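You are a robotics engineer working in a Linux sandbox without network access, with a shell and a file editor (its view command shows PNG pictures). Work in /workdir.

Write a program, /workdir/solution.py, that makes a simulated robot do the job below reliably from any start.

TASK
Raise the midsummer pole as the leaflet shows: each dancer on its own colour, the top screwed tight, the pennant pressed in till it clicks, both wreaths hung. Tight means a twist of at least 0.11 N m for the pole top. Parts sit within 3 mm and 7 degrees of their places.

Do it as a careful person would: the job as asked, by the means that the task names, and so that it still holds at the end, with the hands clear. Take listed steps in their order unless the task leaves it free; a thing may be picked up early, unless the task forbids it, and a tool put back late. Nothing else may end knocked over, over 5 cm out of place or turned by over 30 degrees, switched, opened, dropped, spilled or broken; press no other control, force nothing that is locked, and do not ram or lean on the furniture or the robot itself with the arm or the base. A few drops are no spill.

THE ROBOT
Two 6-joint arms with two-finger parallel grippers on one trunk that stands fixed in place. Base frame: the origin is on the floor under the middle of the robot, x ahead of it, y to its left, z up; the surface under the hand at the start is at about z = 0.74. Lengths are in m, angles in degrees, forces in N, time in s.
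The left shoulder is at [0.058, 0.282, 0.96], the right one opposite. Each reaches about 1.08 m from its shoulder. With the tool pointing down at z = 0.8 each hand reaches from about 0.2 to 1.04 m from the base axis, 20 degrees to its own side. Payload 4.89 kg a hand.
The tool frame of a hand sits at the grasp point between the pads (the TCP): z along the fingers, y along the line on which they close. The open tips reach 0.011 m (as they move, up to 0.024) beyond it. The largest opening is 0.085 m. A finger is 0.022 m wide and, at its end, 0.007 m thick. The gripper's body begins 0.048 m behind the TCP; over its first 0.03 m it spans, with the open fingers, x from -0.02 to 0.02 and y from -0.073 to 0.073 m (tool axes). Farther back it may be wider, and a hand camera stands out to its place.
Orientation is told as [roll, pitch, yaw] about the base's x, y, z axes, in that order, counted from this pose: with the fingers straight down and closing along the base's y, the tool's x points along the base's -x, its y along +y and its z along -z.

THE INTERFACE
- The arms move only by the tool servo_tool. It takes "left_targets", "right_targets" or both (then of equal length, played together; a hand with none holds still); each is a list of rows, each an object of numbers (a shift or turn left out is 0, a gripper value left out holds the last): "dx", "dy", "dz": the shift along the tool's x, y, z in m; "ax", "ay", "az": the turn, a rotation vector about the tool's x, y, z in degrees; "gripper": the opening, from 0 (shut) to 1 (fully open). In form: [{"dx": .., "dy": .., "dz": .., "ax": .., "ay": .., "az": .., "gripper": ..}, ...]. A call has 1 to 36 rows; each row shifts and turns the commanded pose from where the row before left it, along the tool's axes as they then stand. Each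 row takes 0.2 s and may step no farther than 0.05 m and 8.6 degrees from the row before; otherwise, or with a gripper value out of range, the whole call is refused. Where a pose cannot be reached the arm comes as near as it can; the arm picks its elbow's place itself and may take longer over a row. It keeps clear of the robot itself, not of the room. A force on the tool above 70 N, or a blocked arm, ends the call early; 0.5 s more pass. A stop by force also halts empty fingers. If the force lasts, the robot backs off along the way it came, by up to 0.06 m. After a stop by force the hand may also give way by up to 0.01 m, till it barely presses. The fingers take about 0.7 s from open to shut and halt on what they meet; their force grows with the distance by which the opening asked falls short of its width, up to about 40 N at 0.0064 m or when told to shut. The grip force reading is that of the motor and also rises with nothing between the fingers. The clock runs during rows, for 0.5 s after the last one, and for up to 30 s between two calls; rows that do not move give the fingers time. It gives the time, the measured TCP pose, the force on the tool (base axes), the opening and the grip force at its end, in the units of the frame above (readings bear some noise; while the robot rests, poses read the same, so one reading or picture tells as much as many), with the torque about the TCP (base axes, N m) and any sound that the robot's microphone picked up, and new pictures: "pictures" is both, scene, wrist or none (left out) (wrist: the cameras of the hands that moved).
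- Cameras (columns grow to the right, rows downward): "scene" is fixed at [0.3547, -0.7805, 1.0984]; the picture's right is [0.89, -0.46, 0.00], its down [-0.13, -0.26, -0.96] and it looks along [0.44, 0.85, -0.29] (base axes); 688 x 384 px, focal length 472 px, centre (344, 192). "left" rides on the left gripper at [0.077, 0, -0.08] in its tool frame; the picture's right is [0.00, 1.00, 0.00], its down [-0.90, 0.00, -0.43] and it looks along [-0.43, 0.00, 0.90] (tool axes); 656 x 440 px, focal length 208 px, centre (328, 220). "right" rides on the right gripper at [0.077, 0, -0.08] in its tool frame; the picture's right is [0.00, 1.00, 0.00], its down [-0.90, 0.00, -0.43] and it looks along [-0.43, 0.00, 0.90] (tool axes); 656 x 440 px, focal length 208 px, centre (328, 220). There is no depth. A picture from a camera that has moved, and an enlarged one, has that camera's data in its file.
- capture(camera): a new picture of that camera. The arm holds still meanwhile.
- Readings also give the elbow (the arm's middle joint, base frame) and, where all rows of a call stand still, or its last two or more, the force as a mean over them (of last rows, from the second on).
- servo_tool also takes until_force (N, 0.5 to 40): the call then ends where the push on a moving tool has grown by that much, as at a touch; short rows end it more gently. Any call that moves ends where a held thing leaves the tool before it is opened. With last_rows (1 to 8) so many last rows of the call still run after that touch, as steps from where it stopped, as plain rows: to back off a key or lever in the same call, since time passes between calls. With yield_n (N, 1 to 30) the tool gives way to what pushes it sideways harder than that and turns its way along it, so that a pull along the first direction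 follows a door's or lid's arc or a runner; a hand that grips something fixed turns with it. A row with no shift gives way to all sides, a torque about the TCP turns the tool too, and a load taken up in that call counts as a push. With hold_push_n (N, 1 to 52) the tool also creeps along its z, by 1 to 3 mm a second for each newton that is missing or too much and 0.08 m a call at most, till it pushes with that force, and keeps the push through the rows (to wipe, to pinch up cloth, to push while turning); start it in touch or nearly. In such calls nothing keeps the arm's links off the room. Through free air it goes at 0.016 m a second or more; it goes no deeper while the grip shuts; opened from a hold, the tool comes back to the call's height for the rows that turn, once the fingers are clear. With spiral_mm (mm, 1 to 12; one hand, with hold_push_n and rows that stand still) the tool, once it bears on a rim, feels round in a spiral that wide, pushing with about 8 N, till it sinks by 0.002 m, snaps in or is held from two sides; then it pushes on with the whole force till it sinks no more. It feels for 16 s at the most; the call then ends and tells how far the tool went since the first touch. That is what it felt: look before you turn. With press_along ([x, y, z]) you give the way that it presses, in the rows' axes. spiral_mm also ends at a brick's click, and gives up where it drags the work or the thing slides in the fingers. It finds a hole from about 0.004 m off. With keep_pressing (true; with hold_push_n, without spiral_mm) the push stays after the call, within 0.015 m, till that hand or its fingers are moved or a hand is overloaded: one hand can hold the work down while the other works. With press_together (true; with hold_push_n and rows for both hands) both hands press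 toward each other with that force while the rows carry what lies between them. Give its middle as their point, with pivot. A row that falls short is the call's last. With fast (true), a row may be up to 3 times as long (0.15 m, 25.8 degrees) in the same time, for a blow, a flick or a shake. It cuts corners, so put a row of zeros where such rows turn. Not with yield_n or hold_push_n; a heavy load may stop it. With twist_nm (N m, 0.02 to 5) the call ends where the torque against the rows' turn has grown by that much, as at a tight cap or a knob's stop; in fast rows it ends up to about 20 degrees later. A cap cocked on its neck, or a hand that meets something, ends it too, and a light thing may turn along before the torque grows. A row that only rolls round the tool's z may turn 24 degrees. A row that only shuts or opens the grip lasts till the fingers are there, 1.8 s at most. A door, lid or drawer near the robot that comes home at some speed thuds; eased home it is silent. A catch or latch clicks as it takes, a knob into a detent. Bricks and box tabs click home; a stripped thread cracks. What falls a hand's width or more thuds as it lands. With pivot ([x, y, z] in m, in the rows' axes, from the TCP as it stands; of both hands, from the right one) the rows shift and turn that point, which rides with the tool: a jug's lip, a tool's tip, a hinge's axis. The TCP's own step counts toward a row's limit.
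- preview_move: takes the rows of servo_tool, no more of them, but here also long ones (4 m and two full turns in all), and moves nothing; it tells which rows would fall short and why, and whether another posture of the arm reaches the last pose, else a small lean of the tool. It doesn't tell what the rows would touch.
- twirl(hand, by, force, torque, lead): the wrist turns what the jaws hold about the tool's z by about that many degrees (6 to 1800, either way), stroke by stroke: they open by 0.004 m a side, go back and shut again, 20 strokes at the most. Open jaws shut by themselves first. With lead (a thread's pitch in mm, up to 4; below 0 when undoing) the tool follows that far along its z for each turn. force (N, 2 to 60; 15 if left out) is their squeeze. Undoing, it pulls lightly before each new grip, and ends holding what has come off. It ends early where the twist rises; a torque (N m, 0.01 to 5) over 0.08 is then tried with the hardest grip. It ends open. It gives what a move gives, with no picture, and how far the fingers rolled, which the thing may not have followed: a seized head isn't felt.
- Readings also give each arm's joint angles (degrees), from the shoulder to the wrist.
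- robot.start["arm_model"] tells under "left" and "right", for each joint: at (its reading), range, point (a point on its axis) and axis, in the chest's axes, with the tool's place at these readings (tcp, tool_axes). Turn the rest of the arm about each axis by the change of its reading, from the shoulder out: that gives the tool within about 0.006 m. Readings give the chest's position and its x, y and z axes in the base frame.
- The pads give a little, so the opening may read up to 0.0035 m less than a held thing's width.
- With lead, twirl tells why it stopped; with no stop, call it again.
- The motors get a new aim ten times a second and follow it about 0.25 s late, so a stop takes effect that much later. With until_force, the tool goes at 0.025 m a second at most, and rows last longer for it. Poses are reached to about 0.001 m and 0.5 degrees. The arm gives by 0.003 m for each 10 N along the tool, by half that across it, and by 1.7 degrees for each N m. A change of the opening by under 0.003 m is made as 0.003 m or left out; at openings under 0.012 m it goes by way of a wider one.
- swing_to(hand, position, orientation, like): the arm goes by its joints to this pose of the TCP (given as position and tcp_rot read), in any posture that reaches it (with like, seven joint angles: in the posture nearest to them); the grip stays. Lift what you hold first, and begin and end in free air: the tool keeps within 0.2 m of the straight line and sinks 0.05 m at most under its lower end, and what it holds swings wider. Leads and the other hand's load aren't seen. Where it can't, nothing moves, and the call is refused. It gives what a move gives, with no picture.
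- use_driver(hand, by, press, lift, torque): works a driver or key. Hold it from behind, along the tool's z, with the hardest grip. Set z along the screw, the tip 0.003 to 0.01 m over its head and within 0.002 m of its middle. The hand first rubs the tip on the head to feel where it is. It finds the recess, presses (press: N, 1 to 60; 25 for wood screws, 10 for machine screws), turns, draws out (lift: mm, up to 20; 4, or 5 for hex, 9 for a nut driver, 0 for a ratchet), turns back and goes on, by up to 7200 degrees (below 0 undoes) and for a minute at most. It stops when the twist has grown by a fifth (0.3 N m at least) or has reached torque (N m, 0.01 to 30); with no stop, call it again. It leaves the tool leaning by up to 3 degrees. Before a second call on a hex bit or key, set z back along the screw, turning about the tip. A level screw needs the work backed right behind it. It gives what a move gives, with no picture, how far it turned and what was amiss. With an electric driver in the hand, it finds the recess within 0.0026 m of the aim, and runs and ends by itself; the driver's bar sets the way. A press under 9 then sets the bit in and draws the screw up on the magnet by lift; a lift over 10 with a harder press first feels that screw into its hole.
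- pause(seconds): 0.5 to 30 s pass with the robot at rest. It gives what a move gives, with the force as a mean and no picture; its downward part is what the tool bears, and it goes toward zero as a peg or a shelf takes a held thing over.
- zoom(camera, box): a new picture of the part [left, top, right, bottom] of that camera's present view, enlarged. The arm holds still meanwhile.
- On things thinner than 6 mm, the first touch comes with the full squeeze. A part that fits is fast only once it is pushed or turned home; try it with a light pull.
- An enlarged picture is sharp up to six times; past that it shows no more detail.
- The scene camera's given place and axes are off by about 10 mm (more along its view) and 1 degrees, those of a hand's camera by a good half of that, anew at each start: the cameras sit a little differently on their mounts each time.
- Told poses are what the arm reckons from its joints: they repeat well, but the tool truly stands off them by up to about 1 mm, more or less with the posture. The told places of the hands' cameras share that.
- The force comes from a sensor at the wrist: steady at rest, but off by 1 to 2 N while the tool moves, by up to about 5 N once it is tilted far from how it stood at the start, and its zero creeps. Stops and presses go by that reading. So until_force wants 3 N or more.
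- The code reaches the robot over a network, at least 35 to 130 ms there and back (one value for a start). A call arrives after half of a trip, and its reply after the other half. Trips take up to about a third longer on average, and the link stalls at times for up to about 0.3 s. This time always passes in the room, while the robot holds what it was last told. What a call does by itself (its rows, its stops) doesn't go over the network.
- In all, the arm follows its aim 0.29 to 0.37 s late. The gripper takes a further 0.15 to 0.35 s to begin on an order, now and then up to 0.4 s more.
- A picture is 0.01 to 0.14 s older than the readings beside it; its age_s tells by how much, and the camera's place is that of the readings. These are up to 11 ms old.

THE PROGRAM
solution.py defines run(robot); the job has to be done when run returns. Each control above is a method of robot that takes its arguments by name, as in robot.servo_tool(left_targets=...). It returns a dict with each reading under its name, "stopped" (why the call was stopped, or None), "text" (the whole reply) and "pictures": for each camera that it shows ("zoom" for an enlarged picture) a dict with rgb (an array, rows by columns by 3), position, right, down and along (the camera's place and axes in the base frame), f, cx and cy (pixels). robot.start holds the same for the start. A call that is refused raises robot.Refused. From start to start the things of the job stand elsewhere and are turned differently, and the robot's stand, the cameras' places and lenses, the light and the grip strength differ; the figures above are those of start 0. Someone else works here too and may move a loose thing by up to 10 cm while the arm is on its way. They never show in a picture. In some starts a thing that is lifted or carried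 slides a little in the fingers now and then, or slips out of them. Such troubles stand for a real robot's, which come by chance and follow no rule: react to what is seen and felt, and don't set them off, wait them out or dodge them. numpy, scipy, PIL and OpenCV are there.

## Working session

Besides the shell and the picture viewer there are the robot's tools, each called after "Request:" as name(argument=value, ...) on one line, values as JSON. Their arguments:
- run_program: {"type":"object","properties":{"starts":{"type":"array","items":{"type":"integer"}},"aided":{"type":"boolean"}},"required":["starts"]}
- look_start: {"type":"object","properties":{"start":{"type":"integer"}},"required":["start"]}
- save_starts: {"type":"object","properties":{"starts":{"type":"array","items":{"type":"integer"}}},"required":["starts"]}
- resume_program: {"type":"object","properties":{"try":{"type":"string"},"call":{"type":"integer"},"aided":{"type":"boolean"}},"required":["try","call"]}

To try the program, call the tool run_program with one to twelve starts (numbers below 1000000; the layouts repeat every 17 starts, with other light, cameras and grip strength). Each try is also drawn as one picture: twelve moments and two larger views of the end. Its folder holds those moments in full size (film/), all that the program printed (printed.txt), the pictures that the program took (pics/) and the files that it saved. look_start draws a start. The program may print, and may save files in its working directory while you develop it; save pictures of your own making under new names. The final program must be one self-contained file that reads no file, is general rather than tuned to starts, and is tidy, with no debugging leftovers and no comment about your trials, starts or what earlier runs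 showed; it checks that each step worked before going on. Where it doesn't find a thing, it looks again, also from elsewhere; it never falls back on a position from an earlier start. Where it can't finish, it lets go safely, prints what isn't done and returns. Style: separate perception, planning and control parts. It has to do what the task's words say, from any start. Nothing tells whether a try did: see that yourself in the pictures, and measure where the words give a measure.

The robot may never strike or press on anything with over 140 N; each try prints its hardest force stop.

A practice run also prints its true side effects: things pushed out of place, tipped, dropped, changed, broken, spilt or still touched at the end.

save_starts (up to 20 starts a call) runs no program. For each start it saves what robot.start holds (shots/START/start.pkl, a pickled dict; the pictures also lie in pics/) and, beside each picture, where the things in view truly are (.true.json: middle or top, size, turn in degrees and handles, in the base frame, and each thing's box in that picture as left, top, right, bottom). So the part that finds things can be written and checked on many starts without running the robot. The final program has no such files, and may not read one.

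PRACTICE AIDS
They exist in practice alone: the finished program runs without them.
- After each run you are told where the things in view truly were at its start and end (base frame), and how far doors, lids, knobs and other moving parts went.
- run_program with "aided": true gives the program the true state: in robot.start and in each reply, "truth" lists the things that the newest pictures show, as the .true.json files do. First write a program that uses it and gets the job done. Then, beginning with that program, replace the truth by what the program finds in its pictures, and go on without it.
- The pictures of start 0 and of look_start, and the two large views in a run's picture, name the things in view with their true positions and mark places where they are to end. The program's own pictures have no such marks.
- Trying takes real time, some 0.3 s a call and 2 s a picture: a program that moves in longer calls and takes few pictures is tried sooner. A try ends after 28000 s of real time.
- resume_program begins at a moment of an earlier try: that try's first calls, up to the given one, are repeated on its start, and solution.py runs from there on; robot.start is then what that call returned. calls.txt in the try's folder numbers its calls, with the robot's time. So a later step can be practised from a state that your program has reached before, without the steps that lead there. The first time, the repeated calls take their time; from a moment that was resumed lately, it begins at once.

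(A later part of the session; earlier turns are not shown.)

```bash
cd /workdir && cat src/e_plan.py
```

```text
# =============================================================================
# PLANNING: what the arms reach, where they pass freely, how each part is carried
# =============================================================================
SIDES = {"left": 1, "right": -1}
UPPER_ARM, FOREARM, WRIST_ASIDE, WRIST, HAND = 0.425, 0.392, 0.134, 0.1, 0.242
JOINT_RANGES = np.array([(-110, 110), (-60, 105), (14, 150), (-55, 265), (-62, 62), (-171, 171)])
LINK_RADII = np.array([0.06, 0.06, 0.058, 0.05])        # with a margin
CORNERS = np.array(list(itertools.product((0, 1), repeat=3)))
OPEN = 0.085
ROOMY, TIGHT = 0.009, 0.0008                            # clearance on the way, and at the work itself

Carry = namedtuple("Carry", "cost side grip goal spare")    # spare: how much wider than the part the fingers open


def other_side(side):
    return "left" if side == "right" else "right"


def shoulder(side):
    return np.array([0.06, 0.42 * SIDES[side], 0.96])


def joints_for(side, tool):
    """The joint angles for a tool pose, or None if it is out of easy reach."""
    along = tool[:3, 2]
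    wrist = tool[:3, 3] - HAND * along - shoulder(side)
    if norm(wrist[:2]) < 0.2:
        return None
    swing = heading(wrist) + np.degrees(np.arcsin(SIDES[side] * WRIST_ASIDE / norm(wrist[:2])))
    ahead, aside = level(swing), level(swing + 90)
    cock, lean = np.arcsin(np.clip(along @ aside, -1, 1)), np.arctan2(along @ ahead, -along[2])
    out, up = wrist @ ahead - WRIST * np.cos(lean), wrist[2] - WRIST * np.sin(lean)
    bend = np.arccos(np.clip((out ** 2 + up ** 2 - UPPER_ARM ** 2 - FOREARM ** 2) / (2 * UPPER_ARM * FOREARM), -1, 1))
    lift = np.arctan2(out, up) - np.arctan2(FOREARM * np.sin(bend), UPPER_ARM + FOREARM * np.cos(bend))
    link = np.cos(lean) * ahead + np.sin(lean) * Z
    roll = np.arctan2(link @ tool[:3, 1], -link @ tool[:3, 0])
    joints = np.r_[swing, np.degrees([lift, bend, lift + bend + lean, cock, roll])]
    return joints if ((joints > JOINT_RANGES[:, 0]) & (joints < JOINT_RANGES[:, 1])).all() else None


def arm_at(side, joints):
    """The tool's pose at these joint angles, and the two ends of each link near it."""
    swing, lift, bend, pitch, cock, roll = joints
    plane = turn(Z, swing)
    elbow = shoulder(side) + UPPER_ARM * plane @ turn(Y, lift)[:, 2]
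    knuckle = elbow + FOREARM * plane @ turn(Y, lift + bend)[:, 2]
    wrist_axes = plane @ turn(Y, lift + bend - pitch)
    link, inward = wrist_axes[:, 0], -SIDES[side] * plane[:, 1]
    bracket = knuckle + WRIST_ASIDE * inward
    wrist = bracket + WRIST * link
    rot = wrist_axes @ turn(X, cock) @ DOWN @ turn(Z, roll)
    links = [(elbow, knuckle), (knuckle - 0.02 * inward, bracket), (bracket - 0.01 * link, wrist),
             (wrist - 0.015 * rot[:, 2], wrist + 0.09 * rot[:, 2])]
    return pose(wrist + HAND * rot[:, 2], rot), np.array(links)


def hand_boxes(width):
    """The half of the hand on the tool's +y side, as (low corner, high corner) of boxes."""
    half, tip = width / 2, tip_reach(width)
    return np.array([
        [(-0.011, half, tip - 0.037), (0.011, half + 0.007, tip)],
        [(-0.011, half, tip - 0.037), (0.011, half + 0.0135, tip - 0.005)],
        [(-0.018, half, tip - 0.050), (0.018, half + 0.024, tip - 0.030)],
        [(-0.020, half, -0.062), (0.020, half + 0.034, tip - 0.038)],
        [(-0.021, 0, -0.100), (0.021, 0.076, -0.052)],
        [(-0.040, 0, -0.150), (0.040, 0.042, -0.075)],
        [(0.030, 0, -0.128), (0.101, 0.026, -0.079)],
        [(-0.059, 0, -0.124), (0.0, 0.021, -0.082)]])


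def box_points(boxes):
    """The corners of each box of the hand, and of its mirror image."""
    points = (boxes[:, :1] + CORNERS * (boxes[:, 1:] - boxes[:, :1])).reshape(-1, 3)
    return np.vstack([points, points * (1, -1, 1)])


def parked(side):
    return pose((0.55, 0.42 * SIDES[side], 1.12), tool_axes(0, 10))


class Scene:
    """Where the things are believed to be."""

    def __init__(self):
        self.frames = {}
        self.fitted = []            # the parts that sit in their places
        self.stays = {side: parked(side) for side in SIDES}     # where each hand is while the other works
        self.table, self.edge = 0.74, 0.6
        self.rooms = {}

    def others(self, *names):
        return [(PARTS[name].model, frame) for name, frame in self.frames.items() if name not in names]

    def room(self, side, *left_out):
        """The free space for that arm; it is worked out anew only when something has changed."""
        frames = [frame for _, frame in self.others(*left_out)] + [self.stays[other_side(side)]]
        key = side, np.round(frames, 4).tobytes()
        if key not in self.rooms:
            if len(self.rooms) > 40:
                self.rooms.clear()
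            self.rooms[key] = Room(self, side, left_out)
        return self.rooms[key]

    def seats(self, name):
        """The poses in which a part sits in its place, and the direction in which it goes there."""
        part = PARTS[name]
        parent = self.frames[part.parent]
        if name == "pennant":
            parent = pose(parent[:3, 3], axes_from(parent[:3, 2], self.frames["foot"][:3, 1]))
        if name in WREATHS and parent[1, 0] * SIDES[name.split()[0]] < 0:
            parent = parent @ pose(rot=turn(Z, 180))
        return [parent @ part.seat @ twin for twin in part.twins], -parent[:3, 0 if name in WREATHS else 2]

    def copy(self):
        scene = Scene()
        vars(scene).update(vars(self), frames=dict(self.frames), fitted=list(self.fitted))
        return scene

    def before(self, name):
        """The scene as it will be when it is this part's turn."""
        scene = self.copy()
        for earlier in ORDER[:ORDER.index(name)] * (name not in DANCERS):
            if earlier not in scene.fitted:
                scene.frames[earlier] = scene.seats(earlier)[0][0]
                scene.fitted.append(earlier)
        return scene

    def move_foot(self, frame):
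        """Puts the foot there, with all that sits on it."""
        change = frame @ inverse(self.frames["foot"])
        for name in ["foot"] + self.fitted:
            self.frames[name] = change @ self.frames[name]


class Room:
    """The free space for one arm, with some things left out of account."""

    def __init__(self, scene, side, left_out):
        self.scene, self.side = scene, side
        clouds = [(apply(frame, model.cloud), model.grain) for model, frame in scene.others(*left_out)]
        tool = scene.stays[other_side(side)]
        clouds.append((apply(tool, box_points(hand_boxes(0.02))), 0.012))
        joints = joints_for(other_side(side), tool)
        if joints is not None:
            clouds += [(np.linspace(*ends, 8), 0.05) for ends in arm_at(other_side(side), joints)[1]]
        self.tree = cKDTree(np.vstack([points for points, _ in clouds]))
        self.points = np.ascontiguousarray(self.tree.data.T, np.float32)
        self.radii = np.concatenate([np.full(len(points), radius, np.float32) for points, radius in clouds])
        self.costs = {}

    def ball_gap(self, middles, radius):
        distances, nearest = self.tree.query(middles, distance_upper_bound=np.max(radius) + 0.06)
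        return (distances - radius - self.radii[nearest % len(self.radii)]).min()

    def gaps(self, joints, width, load=None):
        """How far arm, hand and load (points in the tool's frame) stay from the things, and from the table."""
        tool, links = arm_at(self.side, joints)
        boxes = hand_boxes(width)
        local = np.float32(tool[:3, :3].T) @ (self.points - np.float32(tool[:3, 3:]))
        local[1] = np.abs(local[1])
        near = np.flatnonzero((local[1] < 0.095) & (np.abs(local[0] - 0.02) < 0.1) & (np.abs(local[2] + 0.06) < 0.11))
        local, (low, high) = local[:, None, near], np.float32(boxes.transpose(1, 2, 0)[..., None])
        outside = np.maximum(np.maximum(low - local, local - high), 0) ** 2
        things = (np.sqrt((outside[0] + outside[1] + outside[2]).min(axis=0)) - self.radii[near]).min(initial=0.02)
        balls = np.vstack([links[0, 0] + np.arange(0.3, 1, 0.1)[:, None] * (links[0, 1] - links[0, 0]),
                           *(links[1:, 0] + share * (links[1:, 1] - links[1:, 0]) for share in (0, 0.25, 0.5, 0.75, 1))])
        radii = np.r_[np.full(7, LINK_RADII[0]), np.tile(LINK_RADII[1:], 5)]
        things = min(things, self.ball_gap(balls, radii))
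        over = np.maximum([self.scene.edge - balls[:, 0], balls[:, 2] - self.scene.table], 0)
        table = min((np.hypot(*over) - radii).min(), apply(tool, box_points(boxes))[:, 2].min() - self.scene.table)
        if load is not None:
            load = apply(tool, load)
            things, table = min(things, self.ball_gap(load, 0.002)), min(table, load[:, 2].min() - self.scene.table)
        return things, table

    def cost(self, tool, width):
        """How unwelcome a pose is for work: inf if it is out of reach or touches something."""
        if tool[2, 2] > 0.2 or tool[2, 3] < self.scene.table:
            return np.inf
        key = (np.round(tool[:3], 4) + 0.0).tobytes(), width
        if key not in self.costs:
            joints = joints_for(self.side, tool)
            things, table = (0, 0) if joints is None else self.gaps(joints, width)
            self.costs[key] = np.inf
            if min(things, table) > TIGHT:
                slack = np.minimum(joints - JOINT_RANGES[:, 0], JOINT_RANGES[:, 1] - joints)
                self.costs[key] = (4 * max(0, 1 - things / 0.012) ** 2 + 2 * (np.maximum(0, 1 - slack / 18) ** 2).sum()
                                   + abs(joints[5]) / 300)
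        return self.costs[key]

    def cost_along(self, tool, shift, width):
        """The worst cost on a straight move from that pose."""
        worst = 0.0
        for share in (0, 1, 0.3, 0.6):
            worst = max(worst, self.cost(shifted(tool, share * shift), width)) if worst < np.inf else worst
        return worst

    def reachable(self, tool):
        """Joint angles for the pose, drawn toward the shoulder as far as need be."""
        inward = unit((shoulder(self.side) - tool[:3, 3]) * (1, 1, 0))
        options = (joints_for(self.side, shifted(tool, pull * inward)) for pull in np.arange(0, 0.3, 0.02))
        return next((joints for joints in options if joints is not None), None)

    def leg(self, start, end, width, load, margin):
        """Joint angles, closely spaced, that take the TCP about straight from start to end; None if that is not free."""
        knots = [start, end]
        for _ in range(2):
            for index in range(len(knots) - 1, 0, -1):
                middle = (knots[index - 1] + knots[index]) / 2
                places = [arm_at(self.side, joints)[0][:3, 3] for joints in knots[index - 1:index + 1]]
                better = joints_for(self.side, pose(np.mean(places, axis=0), arm_at(self.side, middle)[0][:3, :3]))
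                knots.insert(index, middle if better is None or np.abs(better - middle).max() > 30 else better)
                if min(self.gaps(knots[index], width, load)) < margin:
                    return None
        moved, turning = gap(arm_at(self.side, start)[0], arm_at(self.side, end)[0])
        count = int(max(moved + 0.002 * turning, 0.002 * abs(end[5] - start[5])) / 0.045) + 1
        way = [a + (b - a) * step / count for a, b in zip(knots, knots[1:]) for step in range(1, count + 1)]
        return way if all(min(self.gaps(joints, width, load)) > margin for joints in way) else None

    def route(self, start, goal, width, load=None):
        """A low, free way between two poses, as a few legs, each a list of poses; None if there is none."""
        ends = self.reachable(start), joints_for(self.side, goal)
        if ends[0] is None or ends[1] is None:
            return None
        margin = min(ROOMY, *(min(self.gaps(joints, width, load)) - MM for joints in ends))

        @functools.lru_cache(None)
        def way_out(end, height, step):
            tool = (start, goal)[end]
            via = self.reachable(shifted(tool, np.r_[step, max(height - tool[2, 3], 0)]))
            return None if via is None else self.leg(ends[end], via, width, load, margin)

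        def effort(option):
            nearest = min(start[0, 3] + option[1][0], goal[0, 3] + option[2][0])
            off_table = load is not None and nearest < self.scene.edge + 0.05
            return option[0] + norm(option[1]) + norm(option[2]) + 0.3 * off_table

        def ways_across(first, last):
            """Straight over; or first, while turning, to a corner that lies beside the last pose."""
            yield [self.leg(first, last, width, load, margin)]
            here, there = (arm_at(self.side, joints)[0] for joints in (first, last))
            corner = self.reachable(shifted(there, 0.9 * (here[1, 3] - there[1, 3]) * Y))
            final = None if corner is None else self.leg(corner, last, width, load, margin)
            yield [final and self.leg(first, corner, width, load, margin), final]

        low, high = sorted((start[2, 3], goal[2, 3]))
        heights = [low, (low + high) / 2] + [high + rise for rise in (0, 0.02, 0.045, 0.08, 0.12, 0.17, 0.23, 0.3)]
        steps = [(0, 0), (-0.04, 0), (-0.16, 0)] + [tuple(0.07 * level(angle)[:2]) for angle in range(0, 360, 45)]
        for height, first, last in sorted(itertools.product(heights, steps, steps), key=effort):
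            out, back = way_out(0, height, first), way_out(1, height, last)
            for across in ways_across(out[-1], back[-1]) if out and back else ():
                if all(across):
                    return [[arm_at(self.side, joints)[0] for joints in leg]
                            for leg in (out, *across, back[-2::-1] + [ends[1]])]
        return None


def stand_off(name, grip):
    """How far the hand must draw back for its fingers to be well clear of the part."""
    behind = tip_reach(grip.width) - apply(inverse(grip.tool), PARTS[name].model.points)[:, 2]
    return float(np.clip(behind.max() + 0.014, 0.05, 0.085))


def lift_for(name):
    return PARTS[name].entry + 0.016 if name in ("pole", "pennant", "crossbar") else 0.03


def taking_cost(room, name, frame, grip, lift=0.0):
    """The cost of taking a part by that grip, and the spare opening with which to come."""
    tool = frame @ grip.tool
    cost = room.cost_along(tool, lift * Z, grip.width)
    if cost == np.inf:
        return cost, 0.0
    back = -stand_off(name, grip) * tool[:3, 2]
    return min((max(cost, room.cost_along(tool, back, min(grip.width + spare, OPEN))) + extra, spare)
               for spare, extra in ((0.016, 0), (0.008, 0.7)))


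def putting_cost(room, name, goal, way, grip):
    tool = goal @ grip.tool
    cost = room.cost_along(tool, -(PARTS[name].entry + 0.025) * way, grip.width)
    if cost == np.inf:
        return cost
    return max(cost, room.cost_along(tool, -stand_off(name, grip) * tool[:3, 2], min(grip.width + 0.008, OPEN)))


def best_carry(scene, name, frame, goals, limit):
    """The best way to take a part from frame, in a single grip, to one of the goals (None: to its seat)."""
    part, seated, best = PARTS[name], goals is None, None
    goals, way = scene.seats(name) if seated else (goals, -Z)
    grips = part.grips if seated else part.grips + part.spare_grips
    for side in SIDES:
        taking, putting = scene.room(side, name), scene.room(side, name, part.parent if seated else name)
        across = max(0.0, -2.0 * SIDES[side] * (frame[1, 3] + goals[0][1, 3]))
        for grip in sorted(grips, key=lambda grip: grip.cost):
            if grip.cost + across >= limit:
                break
            cost, spare = taking_cost(taking, name, frame, grip, lift_for(name))
            for goal in goals:
                if grip.cost + across + cost < limit:
                    total = (grip.cost + across + cost + putting_cost(putting, name, goal, way, grip)
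                             + gap(frame, goal)[1] / 400)
                    if total < limit:
                        best, limit = Carry(total, side, grip, goal, spare), total
    return best


def carry_home(scene, name, frame=None, limit=12.0):
    """The best way to take a part to its place in a single grip, when its turn has come."""
    scene = scene.before(name)
    frame = scene.frames[name] if frame is None else frame
    return best_carry(scene, name, frame, None, limit)


def free_spots(scene, name, site):
    """Places on the table, well clear of all else and of the foot's site, the handiest first."""
    taken = cKDTree(np.vstack([apply(frame, model.cloud)[:, :2] for model, frame in scene.others(name)]))
    spots = np.array(list(itertools.product(scene.edge + np.arange(0.08, 0.27, 0.03), np.arange(-0.3, 0.4, 0.03))))
    free = np.minimum(taken.query(spots)[0], np.linalg.norm(spots - site[:2], axis=1) - 0.11) - PARTS[name].model.radius
    merit = 8 * np.minimum(free, 0.05) - np.abs(spots[:, 0] - site[0]) - 0.7 * np.abs(spots[:, 1] - site[1])
    merit -= 0.3 * np.linalg.norm(spots - scene.frames[name][:2, 3], axis=1)
    kept = []
    for index in np.argsort(-merit):
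        if free[index] > 0.015 and all(norm(spots[index] - spot[:2]) > 0.07 for spot in kept):
            kept.append(np.r_[spots[index], scene.table])
    return kept


def carry_aside(scene, name, site=None):
    """A way to set a part down where it is easily taken on to its place, or, given a site, off the foot's way."""
    part, frame = PARTS[name], scene.frames[name]
    best = None
    if name in ("pole", "pennant") and frame[2, 2] > 0.9:
        return None
    for rank, spot in enumerate(free_spots(scene, name, scene.frames["foot"][:3, 3] if site is None else site)[:6]):
        choices = [[pose(spot) @ resting(part.model) @ twin for twin in part.twins]] * part.round
        if frame[2, 2] < 0.9 or not part.round:
            choices += [[pose(spot) @ spin @ resting(part.model, frame[:3, :3])] for spin in spins(12)]
        for goals in choices:
            limit = (best.cost if best else 16.0) - 0.5 * rank
            first = best_carry(scene, name, frame, goals, limit)
            then = first and (carry_home(scene, name, first.goal, limit - first.cost) if site is None else first)
            if then:
                best = first._replace(cost=first.cost + then.cost + 0.5 * rank)
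    return best


def site_cost(scene, frame):
    """How ill a pose of the foot suits the work: the hands must reach over it, with the crossbar facing them."""
    place = frame[:3, 3]
    near, far = sorted(SIDES, key=lambda side: norm(shoulder(side) - scene.frames["rack"][:3, 3]))
    reach = max(norm((place - shoulder(near))[:2]) - 0.78, norm((place - shoulder(far))[:2]) - 0.83)
    askew = abs(wrap(heading(frame[:3, 0]) - 90, 180))
    if reach > 0.035 or askew > 31 or not 0.105 < place[0] - scene.edge < 0.19:
        return np.inf
    return (max(reach, 0) / 0.03) ** 2 + (askew / 30) ** 2 + (max(0, scene.edge + 0.125 - place[0]) / 0.025) ** 2


def plan_site(scene):
    """Where to slide the foot, and the loose parts that are in the way of that."""
    frame, options = scene.frames["foot"], []
    clouds = {name: apply(there, PARTS[name].model.cloud)[::4, :2] for name, there in scene.frames.items()
              if name not in ["foot"] + scene.fitted}
    yaws = sorted(heading(frame[:3, 0]) + wrap(yaw - heading(frame[:3, 0]), 180) for yaw in range(60, 121, 10))
    for x, y in itertools.product(scene.edge + np.arange(0.11, 0.19, 0.01), np.arange(-0.2, 0.2, 0.01)):
        sites = [pose((x, y, frame[2, 3]), turn(Z, yaw)) for yaw in yaws]
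        cost, site = min(((site_cost(scene, site) + gap(frame, site)[1] / 90, site) for site in sites),
                         key=lambda option: option[0])
        if cost < np.inf:
            way = cKDTree(np.linspace(frame[:2, 3], (x, y), 12))
            blockers = [name for name, cloud in clouds.items() if way.query(cloud)[0].min() < 0.075 + 0.008]
            for name, cloud in clouds.items():
                wanted = 0.09 if name in FIXTURES else 0.03
                cost += 2 * np.clip(1 - (np.linalg.norm(cloud - (x, y), axis=1).min() - 0.075) / wanted, 0, 1) ** 2
            if not set(blockers) & {*FIXTURES, "pole", "pennant"}:
                options.append((cost + 6 * gap(frame, site)[0] + 3 * len(blockers), site, blockers))
    best = np.inf, None, []
    for cost, site, blockers in sorted(options, key=lambda option: option[0])[:60]:
        if cost < best[0]:
            then = scene.copy()
            then.move_foot(site)
            for name in {"pole", "pennant"} - set(scene.fitted):
                cost += max(0, (carry_home(then, name, limit=7) or [20])[0] - 3.3)
            best = min(best, (cost, site, blockers), key=lambda option: option[0])
    return best[1:]


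def best_slide(scene, site):
    """The best hand and grip with which to slide the foot to the site: by two free pegs, or by the pole."""
    frame, options = scene.frames["foot"], []
    name, grips = ("pole", POLE_HOLDS) if "pole" in scene.fitted else ("foot", PARTS["foot"].grips)
    for side in SIDES:
        room = scene.room(side, "foot", name)
        for grip in grips:
            cost, spare = taking_cost(room, name, scene.frames[name], grip)
            tool, joints = inverse(frame) @ scene.frames[name] @ grip.tool, []
            if cost < np.inf:
                way = [between(frame, site, share) @ tool for share in np.linspace(0, 1, 8)]
                cost += max(room.cost(step, min(grip.width + spare, OPEN)) for step in way)
                joints = [joints_for(side, step) for step in way]
            if cost < np.inf and np.abs(np.diff(joints, axis=0)).max() < 90:
                options.append(Carry(cost + grip.cost, side, grip, site, spare))
    return min(options, key=lambda carry: carry.cost, default=None)


def best_hold(scene, side):
    """The best grip with which that hand can hold the pole still, or None."""
    room = scene.room(side, "pole")
    options = [(*taking_cost(room, "pole", scene.frames["pole"], grip), grip) for grip in POLE_HOLDS]
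    cost, spare, grip = min(options, key=lambda option: option[0] + option[2].cost)
    return Carry(cost, side, grip, scene.frames["pole"], spare) if cost < np.inf else None


def rolled(side, tool, roll):
    """The pose turned about its own z, so that the last joint stands at that angle."""
    joints = joints_for(side, tool)
    joints = joints_for(side, tool @ pose(rot=turn(Z, 90))) if joints is None else joints
    return None if joints is None else arm_at(side, np.r_[joints[:5], roll])[0]


def viewpoint(point, yaw, lean, roll, distance):
    """A tool pose that shows the point clear of the fingers, looking along that yaw and lean, rolled about the ray."""
    ray = turn(Z, yaw) @ turn(Y, -lean) @ -Z
    rot = turn(ray, roll) @ tool_axes(yaw, lean - 13)
    return pose(point - distance * ray - rot @ CAMERA[:3, 3], rot)
```

```bash
cd /workdir && cat dev.py truth.py mont.py ds.py t5.py t6.py tp.py xb.sh
```

```text
import pickle,numpy as np,cv2
from PIL import Image
from mont import mont
np.set_printoptions(precision=2,suppress=True,linewidth=160)
def load(*names,G):
    for n in names: exec(compile(open(f'src/{n}.py').read(),n,'exec'),G)
def told(q):
    from scipy.spatial.transform import Rotation
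    T=np.eye(4); T[:3,:3]=Rotation.from_matrix(np.array([q['right'],q['down'],q['along']]).T).as_matrix(); T[:3,3]=q['position']; return T
def overlay(G,view,things,scale=1,crop=None,reach=None):
    img=np.clip(view.rgb*np.array([190,178,155]),0,255).astype(np.uint8)
    img=cv2.resize(img,None,fx=scale,fy=scale,interpolation=cv2.INTER_CUBIC)
    allp=[]
    for m,T in things:
        pts,px,n,a,b=G['outline'](view,m,T,1500); allp.append(px)
        for u in px*scale: 
            if 0<=u[1]<img.shape[0] and 0<=u[0]<img.shape[1]: img[int(u[1]),int(u[0])]=(255,0,255)
        if reach:
            _,e,_,me=G['match'](view,m,T,reach)
            for u in (e*scale)[me>0]: cv2.circle(img,(int(u[0]),int(u[1])),1,(0,255,255),-1)
    if crop:
        c=np.vstack(allp); 
        if len(c):
            c=(c.min(0)+c.max(0))/2*scale
            x0=int(np.clip(c[0]-crop[0]/2,0,max(0,img.shape[1]-crop[0]))); y0=int(np.clip(c[1]-crop[1]/2,0,max(0,img.shape[0]-crop[1]))); img=img[y0:y0+crop[1],x0:x0+crop[0]]
    return img
def shapefit(G,build,P,free,groups,reaches=(.004,.002,.001,.0006,.0005),prior=None,verbose=True):
    """groups: list of [views, frame, spread]; P dict of params"""
    P=dict(P); P0=dict(P)
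    for reach in reaches:
        M=build(**P); D=[(build(**{**P,k:P[k]+0.01}).points-M.points)/0.01 for k in free]
        A=M.points[M.edges[:,0]];B=M.points[M.edges[:,1]]
        n=len(free)+6*len(groups); H=np.zeros((n,n)); g=np.zeros(n); allm=[]
        for gi,(views,T,spread) in enumerate(groups):
            piv=G['apply'](T,M.centre)
            for v in views:
                pts,e,nn,me=G['match'](v,M,T,reach)
                if not len(pts): continue
                d=B-A; t=np.clip(((pts[:,None]-A)*d).sum(-1)/np.maximum((d*d).sum(-1),1e-16),0,1)
                k=np.linalg.norm(A+t[...,None]*d-pts[:,None],axis=-1).argmin(1); t=t[np.arange(len(k)),k][:,None]
                w=G['apply'](T,pts); px,dep=v.project(w)
                pull=np.c_[nn,-(nn*(px-v.middle)).sum(1)/v.f]@v.camera[:3,:3].T
                J=np.zeros((len(pts),n))
                for i,Dk in enumerate(D): J[:,i]=(((Dk[M.edges[k,0]]*(1-t)+Dk[M.edges[k,1]]*t)@T[:3,:3].T)*pull).sum(1)
                o=len(free)+6*gi; J[:,o:o+3]=pull; J[:,o+3:o+6]=np.cross(w-piv,pull)
                r=((e-px)*nn).sum(1)*dep/v.f; s=np.maximum(.5*reach,.5*dep/v.f)
                W=me/(1+(r/s)**2)**2/(2*s)**2; H+=J.T@(J*W[:,None]); g+=J.T@(W*r); allm.append(r[me>0])
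            o=len(free)+6*gi
            H[o:o+6,o:o+6]+=np.diag(np.maximum(np.array(spread)*np.repeat([1,np.pi/180],3),1e-7)**-2.)
        H[:len(free),:len(free)]+=np.eye(len(free))/(prior or 2)**2
        x=np.linalg.solve(H,g)
        for i,k in enumerate(free): P[k]+=x[i]
        for gi,gr in enumerate(groups):
            c=x[len(free)+6*gi:][:6]; gr[1]=G['shifted'](G['turned'](gr[1],G['turn'](np.degrees(c[3:])),G['apply'](gr[1],M.centre)),c[:3])
    sd=np.sqrt(np.diag(np.linalg.inv(H)))
    if verbose: print(' '.join(f'{k}={P[k]:.2f}(±{sd[i]:.2f})' for i,k in enumerate(free)),'| med abs res mm',round(np.median(np.abs(np.concatenate(allm)))*1e3,3))
    return P
import json,glob,pickle
def things(s):
    out={}
    for c in ('scene','left','right'):
        for t in json.load(open(f'shots/{s}/pics/000_{c}.true.json'))['things']:
            out[(t['name'],tuple(t['centre']))]=t
    return list(out.values())
if __name__=='__main__':
    for s in range(17):
        d=pickle.load(open(f'shots/{s}/start.pkl','rb'))
        print('==',s,d['left_position'],d['right_position'],d['chest position'],d['pictures']['scene']['position'],d['pictures']['scene']['f'],d['pictures']['left']['f'])
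        for t in sorted(things(s),key=lambda t:t['name']):
            print('  ',t['name'],t['centre'],t['size'],t['yaw'],t['tilt'],t['foot_top_z'], {k:v for k,v in t.items() if k not in ('name','centre','size','yaw','tilt','foot_top_z','box')} or '')
import sys
from PIL import Image, ImageDraw
def mont(files,out,cols=3,scale=1.0,label=True):
    ims=[Image.open(f).convert('RGB') if isinstance(f,str) else Image.fromarray(f) for f in files]
    ims=[m.resize((int(m.width*scale),int(m.height*scale)),Image.LANCZOS) if scale!=1 else m for m in ims]
    w=max(m.width for m in ims);h=max(m.height for m in ims)
    W=Image.new('RGB',(w*cols,h*((len(ims)+cols-1)//cols)))
    for i,m in enumerate(ims):
        if label and isinstance(files[i],str): ImageDraw.Draw(m).text((3,3),files[i].split('/')[-1],fill=(255,0,255))
        W.paste(m,(w*(i%cols),h*(i//cols)))
    W.save(out)
if __name__=='__main__':
    mont(sys.argv[3:],'tmp/m.png',int(sys.argv[1]),float(sys.argv[2]))
# survey dataset with mounts calibrated from the truth
import glob,os,json
from dev import *
from truth import things
load('a_geometry','b_mesh','c_parts','d_vision',G=globals())
NOM=pose([.0765,0,-.08],Rotation.from_matrix(np.array([[0,1,0],[-.9032,0,-.4292],[-.4292,0,.9032]]).T).as_matrix())
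def log(s): return pickle.load(open(glob.glob(f'runs/01[23]_start{s}/log.pkl')[0],'rb'))
def mounts(s):
    f=f'tmp/mount{s}.pkl'
    return pickle.load(open(f,'rb')) if os.path.exists(f) else {'left':NOM,'right':NOM}
def views(s,kind='zoom'):
    L=log(s); M=mounts(s); out=[]
    for e in sorted(L,key=lambda e:e['pose'][0][1]):
        if e['name'].startswith(kind):
            zs=[q['pic']['rgb'] for q in L if q['h']==e['h'] and q['name']=='zoom'+e['name'][-1]]
            tc=np.median(zs[0][100:380,130:530].reshape(-1,3),axis=0)
            v=View(e['pic'],pose(*e['pose'])@M[e['h']],tc); v.h=e['h']; v.tool=pose(*e['pose']); v.screens=[(fingers_model(.085),v.tool)]; out.append(v)
    return out
from ds import *
import time,sys
def rest(model,rot,lift=0):
    p=model.points@rot.T; c=rot@model.centre
    return pose([-c[0],-c[1],.74+lift-p[:,2].min()],rot)
I=np.eye(3)
K={}
m=leaflet_model(); K['leaflet']=(m,[rest(m,I)],'green','leaflet')
m=rack_model(); K['rack']=(m,[rest(m,I)],'brown','rack')
m=stand_model(); K['stand']=(m,[rest(m,I)],'brown','stand')
m=feeder_model(); K['feeder']=(m,[rest(m,I)],'slate','label feeder')
m=foot_model(); K['foot']=(m,[rest(m,I)],'purple','maypole foot')
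for c in COLOURS:
    m=dancer_model(c); K[c]=(m,[rest(m,I)],c if c!='white' else 'skin','peg dancer')
m=crossbar_model(); K['bar']=(m,[rest(m,I)],'brass','crossbar')
m=wreath_model(); K['wreath']=(m,[rest(m,turn(X,86))],'yellow','flower wreath')
m=top_model(); K['top']=(m,[rest(m,turn(Y,94)@turn(Z,a)) for a in (0,60,120)],'brass','pole top')
m=pole_model(); K['pole']=(m,[rest(m,I,.0065)],'brass','garlanded pole')
m=pennant_model(); K['pen']=(m,[rest(m,I,.005)],'blue','pennant')
for k in ('pole','pen','top','white'): K[k]=K.pop(k)
allowed=lambda P:(P[:,0]>.6)&(P[:,0]<1.1)&(P[:,1]>-.55)&(P[:,1]<.7)
if __name__=='__main__':
  for s in map(int,sys.argv[1:]):
    vs=views(s); T=things(s); obs={'left':[],'right':[]}
    for k,(m,rs,key,name) in K.items():
        if k in('pole','pen','top'): continue
        for v in vs:
            t0=time.time(); fr=search([v],m,rs,key,allowed,count=2); t1=time.time()
            for f in fr:
                r=fit([v],m,f,[.01,.01,.0003,.3,.3,20])
                c=apply(r.frame,m.centre); tt=min((t for t in T if t['name']==name),key=lambda t:norm(t['centre']-c))
                if r.score>.4 and norm(tt['centre']-c)<.025 and v.within(v.project(c)[0],30):
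                    obs[v.h].append((v,v.project(c)[0],np.array(tt['centre']))); break
    M={}
    for h,o in obs.items():
        def res(x):
            Mt=NOM@pose(x[:3]*MM,turn(x[3:])); out=[x[:3]/8*.5,x[3:]/.7*.5]
            for v,px,c in o:
                v.camera=v.tool@Mt; out.append(v.project(c)[0]-px)
            return np.concatenate(out)
        x=least_squares(res,np.zeros(6),loss='soft_l1',f_scale=.7); M[h]=NOM@pose(x.x[:3]*MM,turn(x.x[3:])); print(s,h,len(o),x.x,'rms px',np.sqrt(np.mean(x.fun[6:]**2)).round(2),flush=True)
    pickle.dump(M,open(f'tmp/mount{s}.pkl','wb'))
from t5 import *
FX=('leaflet','rack','stand','feeder')
for s in map(int,sys.argv[1:]):
    vs=views(s); ws=views(s,'wide'); T=things(s); th=[]; print(s,end=': '); res={}; t00=time.time()
    off=[t for t in T if t['name']=='garlanded pole'][0]['centre'][1]+.29
    T=[t for t in T if t['name']!='label feeder']+[dict(name='rack',centre=[.81,-.25+off,.752]),dict(name='stand',centre=[.81,.37+off,.8]),dict(name='label feeder',centre=[.8,.62+off,.777])]
    for k,(m,rs,key,name) in K.items():
        al=(lambda P:(P[:,0]>.6)&(P[:,0]<1.3)&(P[:,1]>-.55)&(P[:,1]<.85)) if k in FX else allowed
        t0=time.time(); fr=search(ws if k=='leaflet' else vs,m,rs,key,al,.007 if k in FX else .003); t1=time.time(); good=[];bad=[0]
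        if k=='leaflet':
            sc,f=fr[0]; print('leaflet %.2f'%sc,np.round(f[:2,3],3),int(heading(f[:3,0])),end=' '); good=[(sc,f,0)]
        else:
          for sc,f in fr:
            c=apply(f,m.centre); d=min(norm(t['centre']-c) for t in T if t['name']==name)
            if d>.02: bad.append(sc)
            elif all(norm(c-apply(g[1],m.centre))>.03 for g in good): good.append((sc,f,d))
          good=good[:2 if k=='wreath' else 1]
          if not good or len(good)<1+(k=='wreath') or good[-1][0]<max(bad)+(.03 if k in FX else .15) or good[-1][0]<.6 or max(g[2] for g in good)>(.012 if k in FX else .005): print(k,' '.join('%.2f(%d)'%(g[0],g[2]*1e3) for g in good),'/%.2f'%max(bad),end=' | ')
        for g in good:
            th.append((m,g[1])); res.setdefault(k,[]).append(g[1])
            for v in vs+ws: v.screens.append((m,g[1]))
    print('t%.0f'%(time.time()-t00),flush=True); pickle.dump(res,open(f'tmp/found{s}.pkl','wb'))
# offline planner test
from dev import *
import sys,time
load('a_geometry','b_mesh','c_parts','c2_table','d_vision','e_plan',G=globals())
PARK={s:parked(s) for s in SIDES}
def scene_of(s):
    F=pickle.load(open(f'tmp/found{s}.pkl','rb')); sc=Scene(); sc.hands={s:(PARK[s],OPEN) for s in SIDES}
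    for k,v in F.items():
        if k=='wreath':
            v=sorted(v,key=lambda f:-f[1,3]); sc.frames['left wreath'],sc.frames['right wreath']=v
        else:
            n={'bar':'crossbar','pen':'pennant'}.get(k,k+' dancer' if k in COLOURS else k); f=v[0]
            if k=='top': f=pose(f[:3,3],axes_from(f[:3,2],np.cross(Z,f[:3,2])))
            sc.frames[n]=f
    return sc
def lean(T): return angle_between(T[:3,2],-Z)
def go(sc,side,goal,width,load=None,skip=()):
    o=other_side(side)
    if gap(sc.hands[o][0],PARK[o])[0]>.01:
        r=sc.room(o,*skip).route(sc.hands[o][0],PARK[o],sc.hands[o][1]); sc.hands[o]=(PARK[o],OPEN)
        if r is None: print('NOPARK',end=' ')
    r=sc.room(side,*skip).route(sc.hands[side][0],goal,width,load)
    if r is None: print('NOROUTE',side,np.round(sc.hands[side][0][:3,3],2),np.round(goal[:3,3],2),end=' ')
    elif load is not None:
        P=np.array([T[:3,3] for l in r for T in l])
        if P[:,0].min()<.65 or P[:,2].max()>max(goal[2,3],sc.hands[side][0][2,3])+.1: print('[x%.2f z%.2f]'%(P[:,0].min(),P[:,2].max()),end='')
    sc.hands[side]=(goal,width); return r
def do(sc,name,c,way,tag=''):
    f=sc.frames[name]; g=c.grip; T=f@g.tool
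    go(sc,c.side,backed(T,stand_off(name,g)),min(g.width+c.spare,OPEN))
    sc.hands[c.side]=(shifted(T,lift_for(name)*Z),g.width)
    load=apply(inverse(g.tool),PARTS[name].model.cloud[::3])
    r=go(sc,c.side,shifted(c.goal@g.tool,-way*(PARTS[name].entry+.025)),g.width,load,[name])
    sc.frames[name]=c.goal; sc.hands[c.side]=(backed(c.goal@g.tool,stand_off(name,g)),g.width+.008)
    if c.cost>3.3 or tag: print(f'{tag}{name}:{c.side[0]}{c.cost:.1f}({lean(T):.0f},{lean(c.goal@g.tool):.0f})',end=' ')
def test(sc):
    site,bl=plan_site(sc); print('site',np.round(site[:2,3],2),'%d'%heading(site[:3,0]),'mv %.2f %d'%gap(site,sc.frames['foot']),bl or '',end=' ')
    for n in bl:
        c=carry_aside(sc,n,site[:3,3]); do(sc,n,c,-Z,'OFF ')
    c=best_slide(sc,site); print('slide',c and '%s%.1f'%(c.side[0],c.cost),end=' | '); sc.move_foot(site)
    def aside(n):
        c=carry_aside(sc,n)
        if c: do(sc,n,c,-Z,'ASIDE ')
        else: print('NOASIDE',n,end=' ')
    todo=list(DANCERS)
    for m in DANCERS:
        if not carry_home(sc,m,limit=7): aside(m)
    for n in ORDER:
        if n in DANCERS:
            n=min(todo,key=lambda n:(carry_home(sc,n) or [99])[0]); todo.remove(n)
        if n=='pole':
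            for m in ('crossbar','top',*WREATHS):
                if not carry_home(sc,m,limit=7): aside(m)
        c=carry_home(sc,n)
        if not c: aside(n); c=carry_home(sc,n)
        if not c: print('FAIL',n,end=' '); sc.frames[n]=sc.seats(n)[0][0]
        else: do(sc,n,c,sc.seats(n)[1])
        sc.fitted.append(n)
        if n=='top':
            for s in SIDES: go(sc,s,PARK[s],OPEN)
            print('hold',*['%.1f'%(best_hold(sc,s) or [99])[0] for s in SIDES],end=' ')
if __name__=='__main__':
    rng=np.random.default_rng(0)
    for i in range(50):
        side=list(SIDES)[i%2]; j=rng.uniform(JOINT_RANGES[:,0]*.5+JOINT_RANGES[:,1]*.1,JOINT_RANGES[:,1]*.7); T=arm_at(side,j)[0]; k=joints_for(side,T)
        assert k is None or np.abs(k-j).max()<1e-3 or norm((T[:3,3]-HAND*T[:3,2]-shoulder(side))@level(j[0]))>0 and (T[:3,3]-HAND*T[:3,2]-shoulder(side))@level(j[0])<0,(j,k)
    for s in map(int,sys.argv[1:]):
        t0=time.time(); print(s,end=': '); test(scene_of(s)); print('t%.0f'%(time.time()-t0),flush=True)
#!/bin/bash
(sed 's/^class X:/class X_:/' xlib.py; cat src/a_geometry.py src/b_mesh.py src/c_parts.py src/d_vision.py xsee.py $1) > solution.py
```

```bash
cd /workdir && cat xlib.py xsee.py && ls runs runs/* | head -80
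```

```text
import numpy as np, pickle, json
from scipy.spatial.transform import Rotation as Rot
DOWN=np.diag([-1.,1.,-1.])
def rpy(r,p,y): return Rot.from_euler('xyz',[r,p,y],degrees=True).as_matrix()@DOWN
def unit(v): v=np.asarray(v,float); return v/np.linalg.norm(v)
class X:
    def __init__(s,robot):
        s.r=robot; s.last=robot.start; s.log=[]
    def pose(s,h):
        return np.array(s.last[h+'_position']), rpy(*s.last[h+'_tcp_rot'])
    def rows(s,h,p,R,step=0.04,turn=8,grip=None):
        p0,R0=s.pose(h); p=np.asarray(p,float)
        if R is None: R=R0
        rv=Rot.from_matrix(R0.T@R).as_rotvec()
        n=int(max(1,np.ceil(np.linalg.norm(p-p0)/step),np.ceil(np.degrees(np.linalg.norm(rv))/turn)))
        out=[]
        for i in range(n):
            Ri=R0@Rot.from_rotvec(rv*i/n).as_matrix()
            d=Ri.T@(p-p0)/n; a=np.degrees(rv)/n
            row=dict(dx=d[0],dy=d[1],dz=d[2],ax=a[0],ay=a[1],az=a[2])
            row={k:float(v) for k,v in row.items()}
            if grip is not None: row['gripper']=float(grip)
            out.append(row)
        return out
    def servo(s,h,rows,**k):
        for i in range(0,len(rows),36):
            s.last=s.r.servo_tool(**{h+'_targets':rows[i:i+36]},**k)
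            if s.last['stopped']: break
        return s.last
    def go(s,h,p,R=None,step=0.04,grip=None,**k):
        r=s.servo(h,s.rows(h,p,R,step,grip=grip),**k)
        q,Q=s.pose(h)
        print('go',h,np.round(p,4),'err mm',np.round((q-p)*1e3,1),'deg',None if R is None else np.round(np.degrees(Rot.from_matrix(Q@R.T).as_rotvec()),1),'F',r[h+'_wrist_force'],'t',r['time'])
        return r
    def grip(s,h,w):
        r=s.servo(h,[dict(gripper=float(w/0.085))]); return r
    def keep(s,name,pic,h):
        s.log.append(dict(name=name,pic=pic,h=h,pose=s.pose(h) if h!='scene' else None,state={k:v for k,v in s.last.items() if k not in('pictures','text')}))
        return pic
    def cap(s,h,name=''):
        r=s.r.capture(camera=h); s.lastpic=r['pictures'][h]; s.truth=r.get('truth')
        return s.keep(name,r['pictures'][h],h)
    def cam(s,h):
        p,R=s.pose(h)
        M=np.array([[0,1,0],[-.9035,0,-.4285],[-.4285,0,.9035]]).T
        return p+R@[0.076,0,-0.08],R@M
    def zoom(s,h,P,z=6,name=''):
        if h=='scene':
            q=s.r.start['pictures']['scene'] if 'scene' in s.r.start['pictures'] else s.r.capture(camera='scene')['pictures']['scene']
            c,C=q['position'],np.array([q['right'],q['down'],q['along']]).T; f=q['f']; W,H=688,384
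        else:
            c,C=s.cam(h); f=207.5; W,H=656,440
        v=C.T@(np.asarray(P)-c); u=f*v[:2]/v[2]+[W/2,H/2]
        w,hh=W/z/2,H/z/2
        u=np.clip(u,[w,hh],[W-w,H-hh])
        r=s.r.zoom(camera=h,box=[float(u[0]-w),float(u[1]-hh),float(u[0]+w),float(u[1]+hh)])
        return s.keep(name,r['pictures']['zoom'],h)
    def save(s,f='log.pkl'): pickle.dump(s.log,open(f,'wb'))
def tip(w): return (np.sqrt(57**2-(w*500-5)**2)-32.5)*1e-3
def lev(a): return np.array([np.cos(np.radians(a)),np.sin(np.radians(a)),0])
UP=np.array([0,0,1.])
def fine(x,h,p,R,n=2):
    for i in range(n):
        x.servo(h,x.rows(h,p,R))
    q,Q=x.pose(h); print(' fine',np.round((q-p)*1e3,1),np.round(np.degrees(Rot.from_matrix(Q@R.T).as_rotvec()),1))
def say(x,h,tag=''):
    r=x.last; print(tag,r[h+'_position'],r[h+'_tcp_rot'],'F',r[h+'_wrist_force'],'M',r[h+'_moment'],'w',r[h+'_opening'],r[h+'_gripper_force'],'|',[l[:170] for l in r['text'].split('\n') if not l.startswith(('left_','right_','time','chest','left joints','right joints'))])
class XX(X_):
    NOM=pose([.0765,0,-.08],Rotation.from_matrix(np.array([[0,1,0],[-.9032,0,-.4292],[-.4292,0,.9032]]).T).as_matrix())
    MT={'right':NOM@pose(np.array([.46,-1.35,5.06])*MM,turn([.42,.16,.11])),'left':NOM@pose(np.array([-2.26,6.2,4.94])*MM,turn([-.5,.39,.13]))}
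    TC={'right':[160,146,122],'left':[199,171,141]}
    def T(s,h): return pose(*s.pose(h))
    def view(s,h,P,z,name=''):
        v=View(s.zoom(h,P,z,name),s.T(h)@s.MT[h],s.TC[h]); v.screens=[(fingers_model(s.last[h+'_opening']),s.T(h))]; return v
    def see(s,h,M,T,spread,z,name=''):
        r=fit([s.view(h,apply(T,M.centre),z,name)],M,T,spread); print(' see',name,np.round(r.frame[:3,3]*1e3,1),np.round(turn_vector(r.frame[:3,:3]@T[:3,:3].T),1),round(r.support,2),round(r.score,2)); return r.frame
    def to(s,h,T,**k): return s.servo(h,s.rows(h,T[:3,3],T[:3,:3],k.pop('step',.04),grip=k.pop('grip',None)),**k)
    def fine(s,h,T,n=2):
        for i in range(n): s.to(h,T)
        print(' fine',np.round((s.T(h)-T)[:3,3]*1e3,1),np.round(turn_vector(s.T(h)[:3,:3]@T[:3,:3].T),1))
runs:
002_start0
003_start0
004_start0
005_start0
006_start0
007_start0
008_start0
009_start0
010_start0
011_start0
012_start0
012_start1
012_start2
012_start3
012_start4
012_start5
012_start6
012_start7
012_start8
013_start10
013_start11
013_start12
013_start13
013_start14
013_start15
013_start16
013_start9
014_start0

runs/002_start0:
calls.txt
film
film.png
pics
printed.txt
solution.py

runs/003_start0:
calls.txt
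film
film.png
log.pkl
pics
printed.txt
solution.py

runs/004_start0:
calls.txt
film
film.png
log.pkl
pics
printed.txt
solution.py

runs/005_start0:
calls.txt
film
film.png
log.pkl
pics
printed.txt
solution.py

runs/006_start0:
calls.txt
film
film.png
log.pkl
pics
printed.txt
solution.py

runs/007_start0:
calls.txt
film
film.png
pics
printed.txt
```

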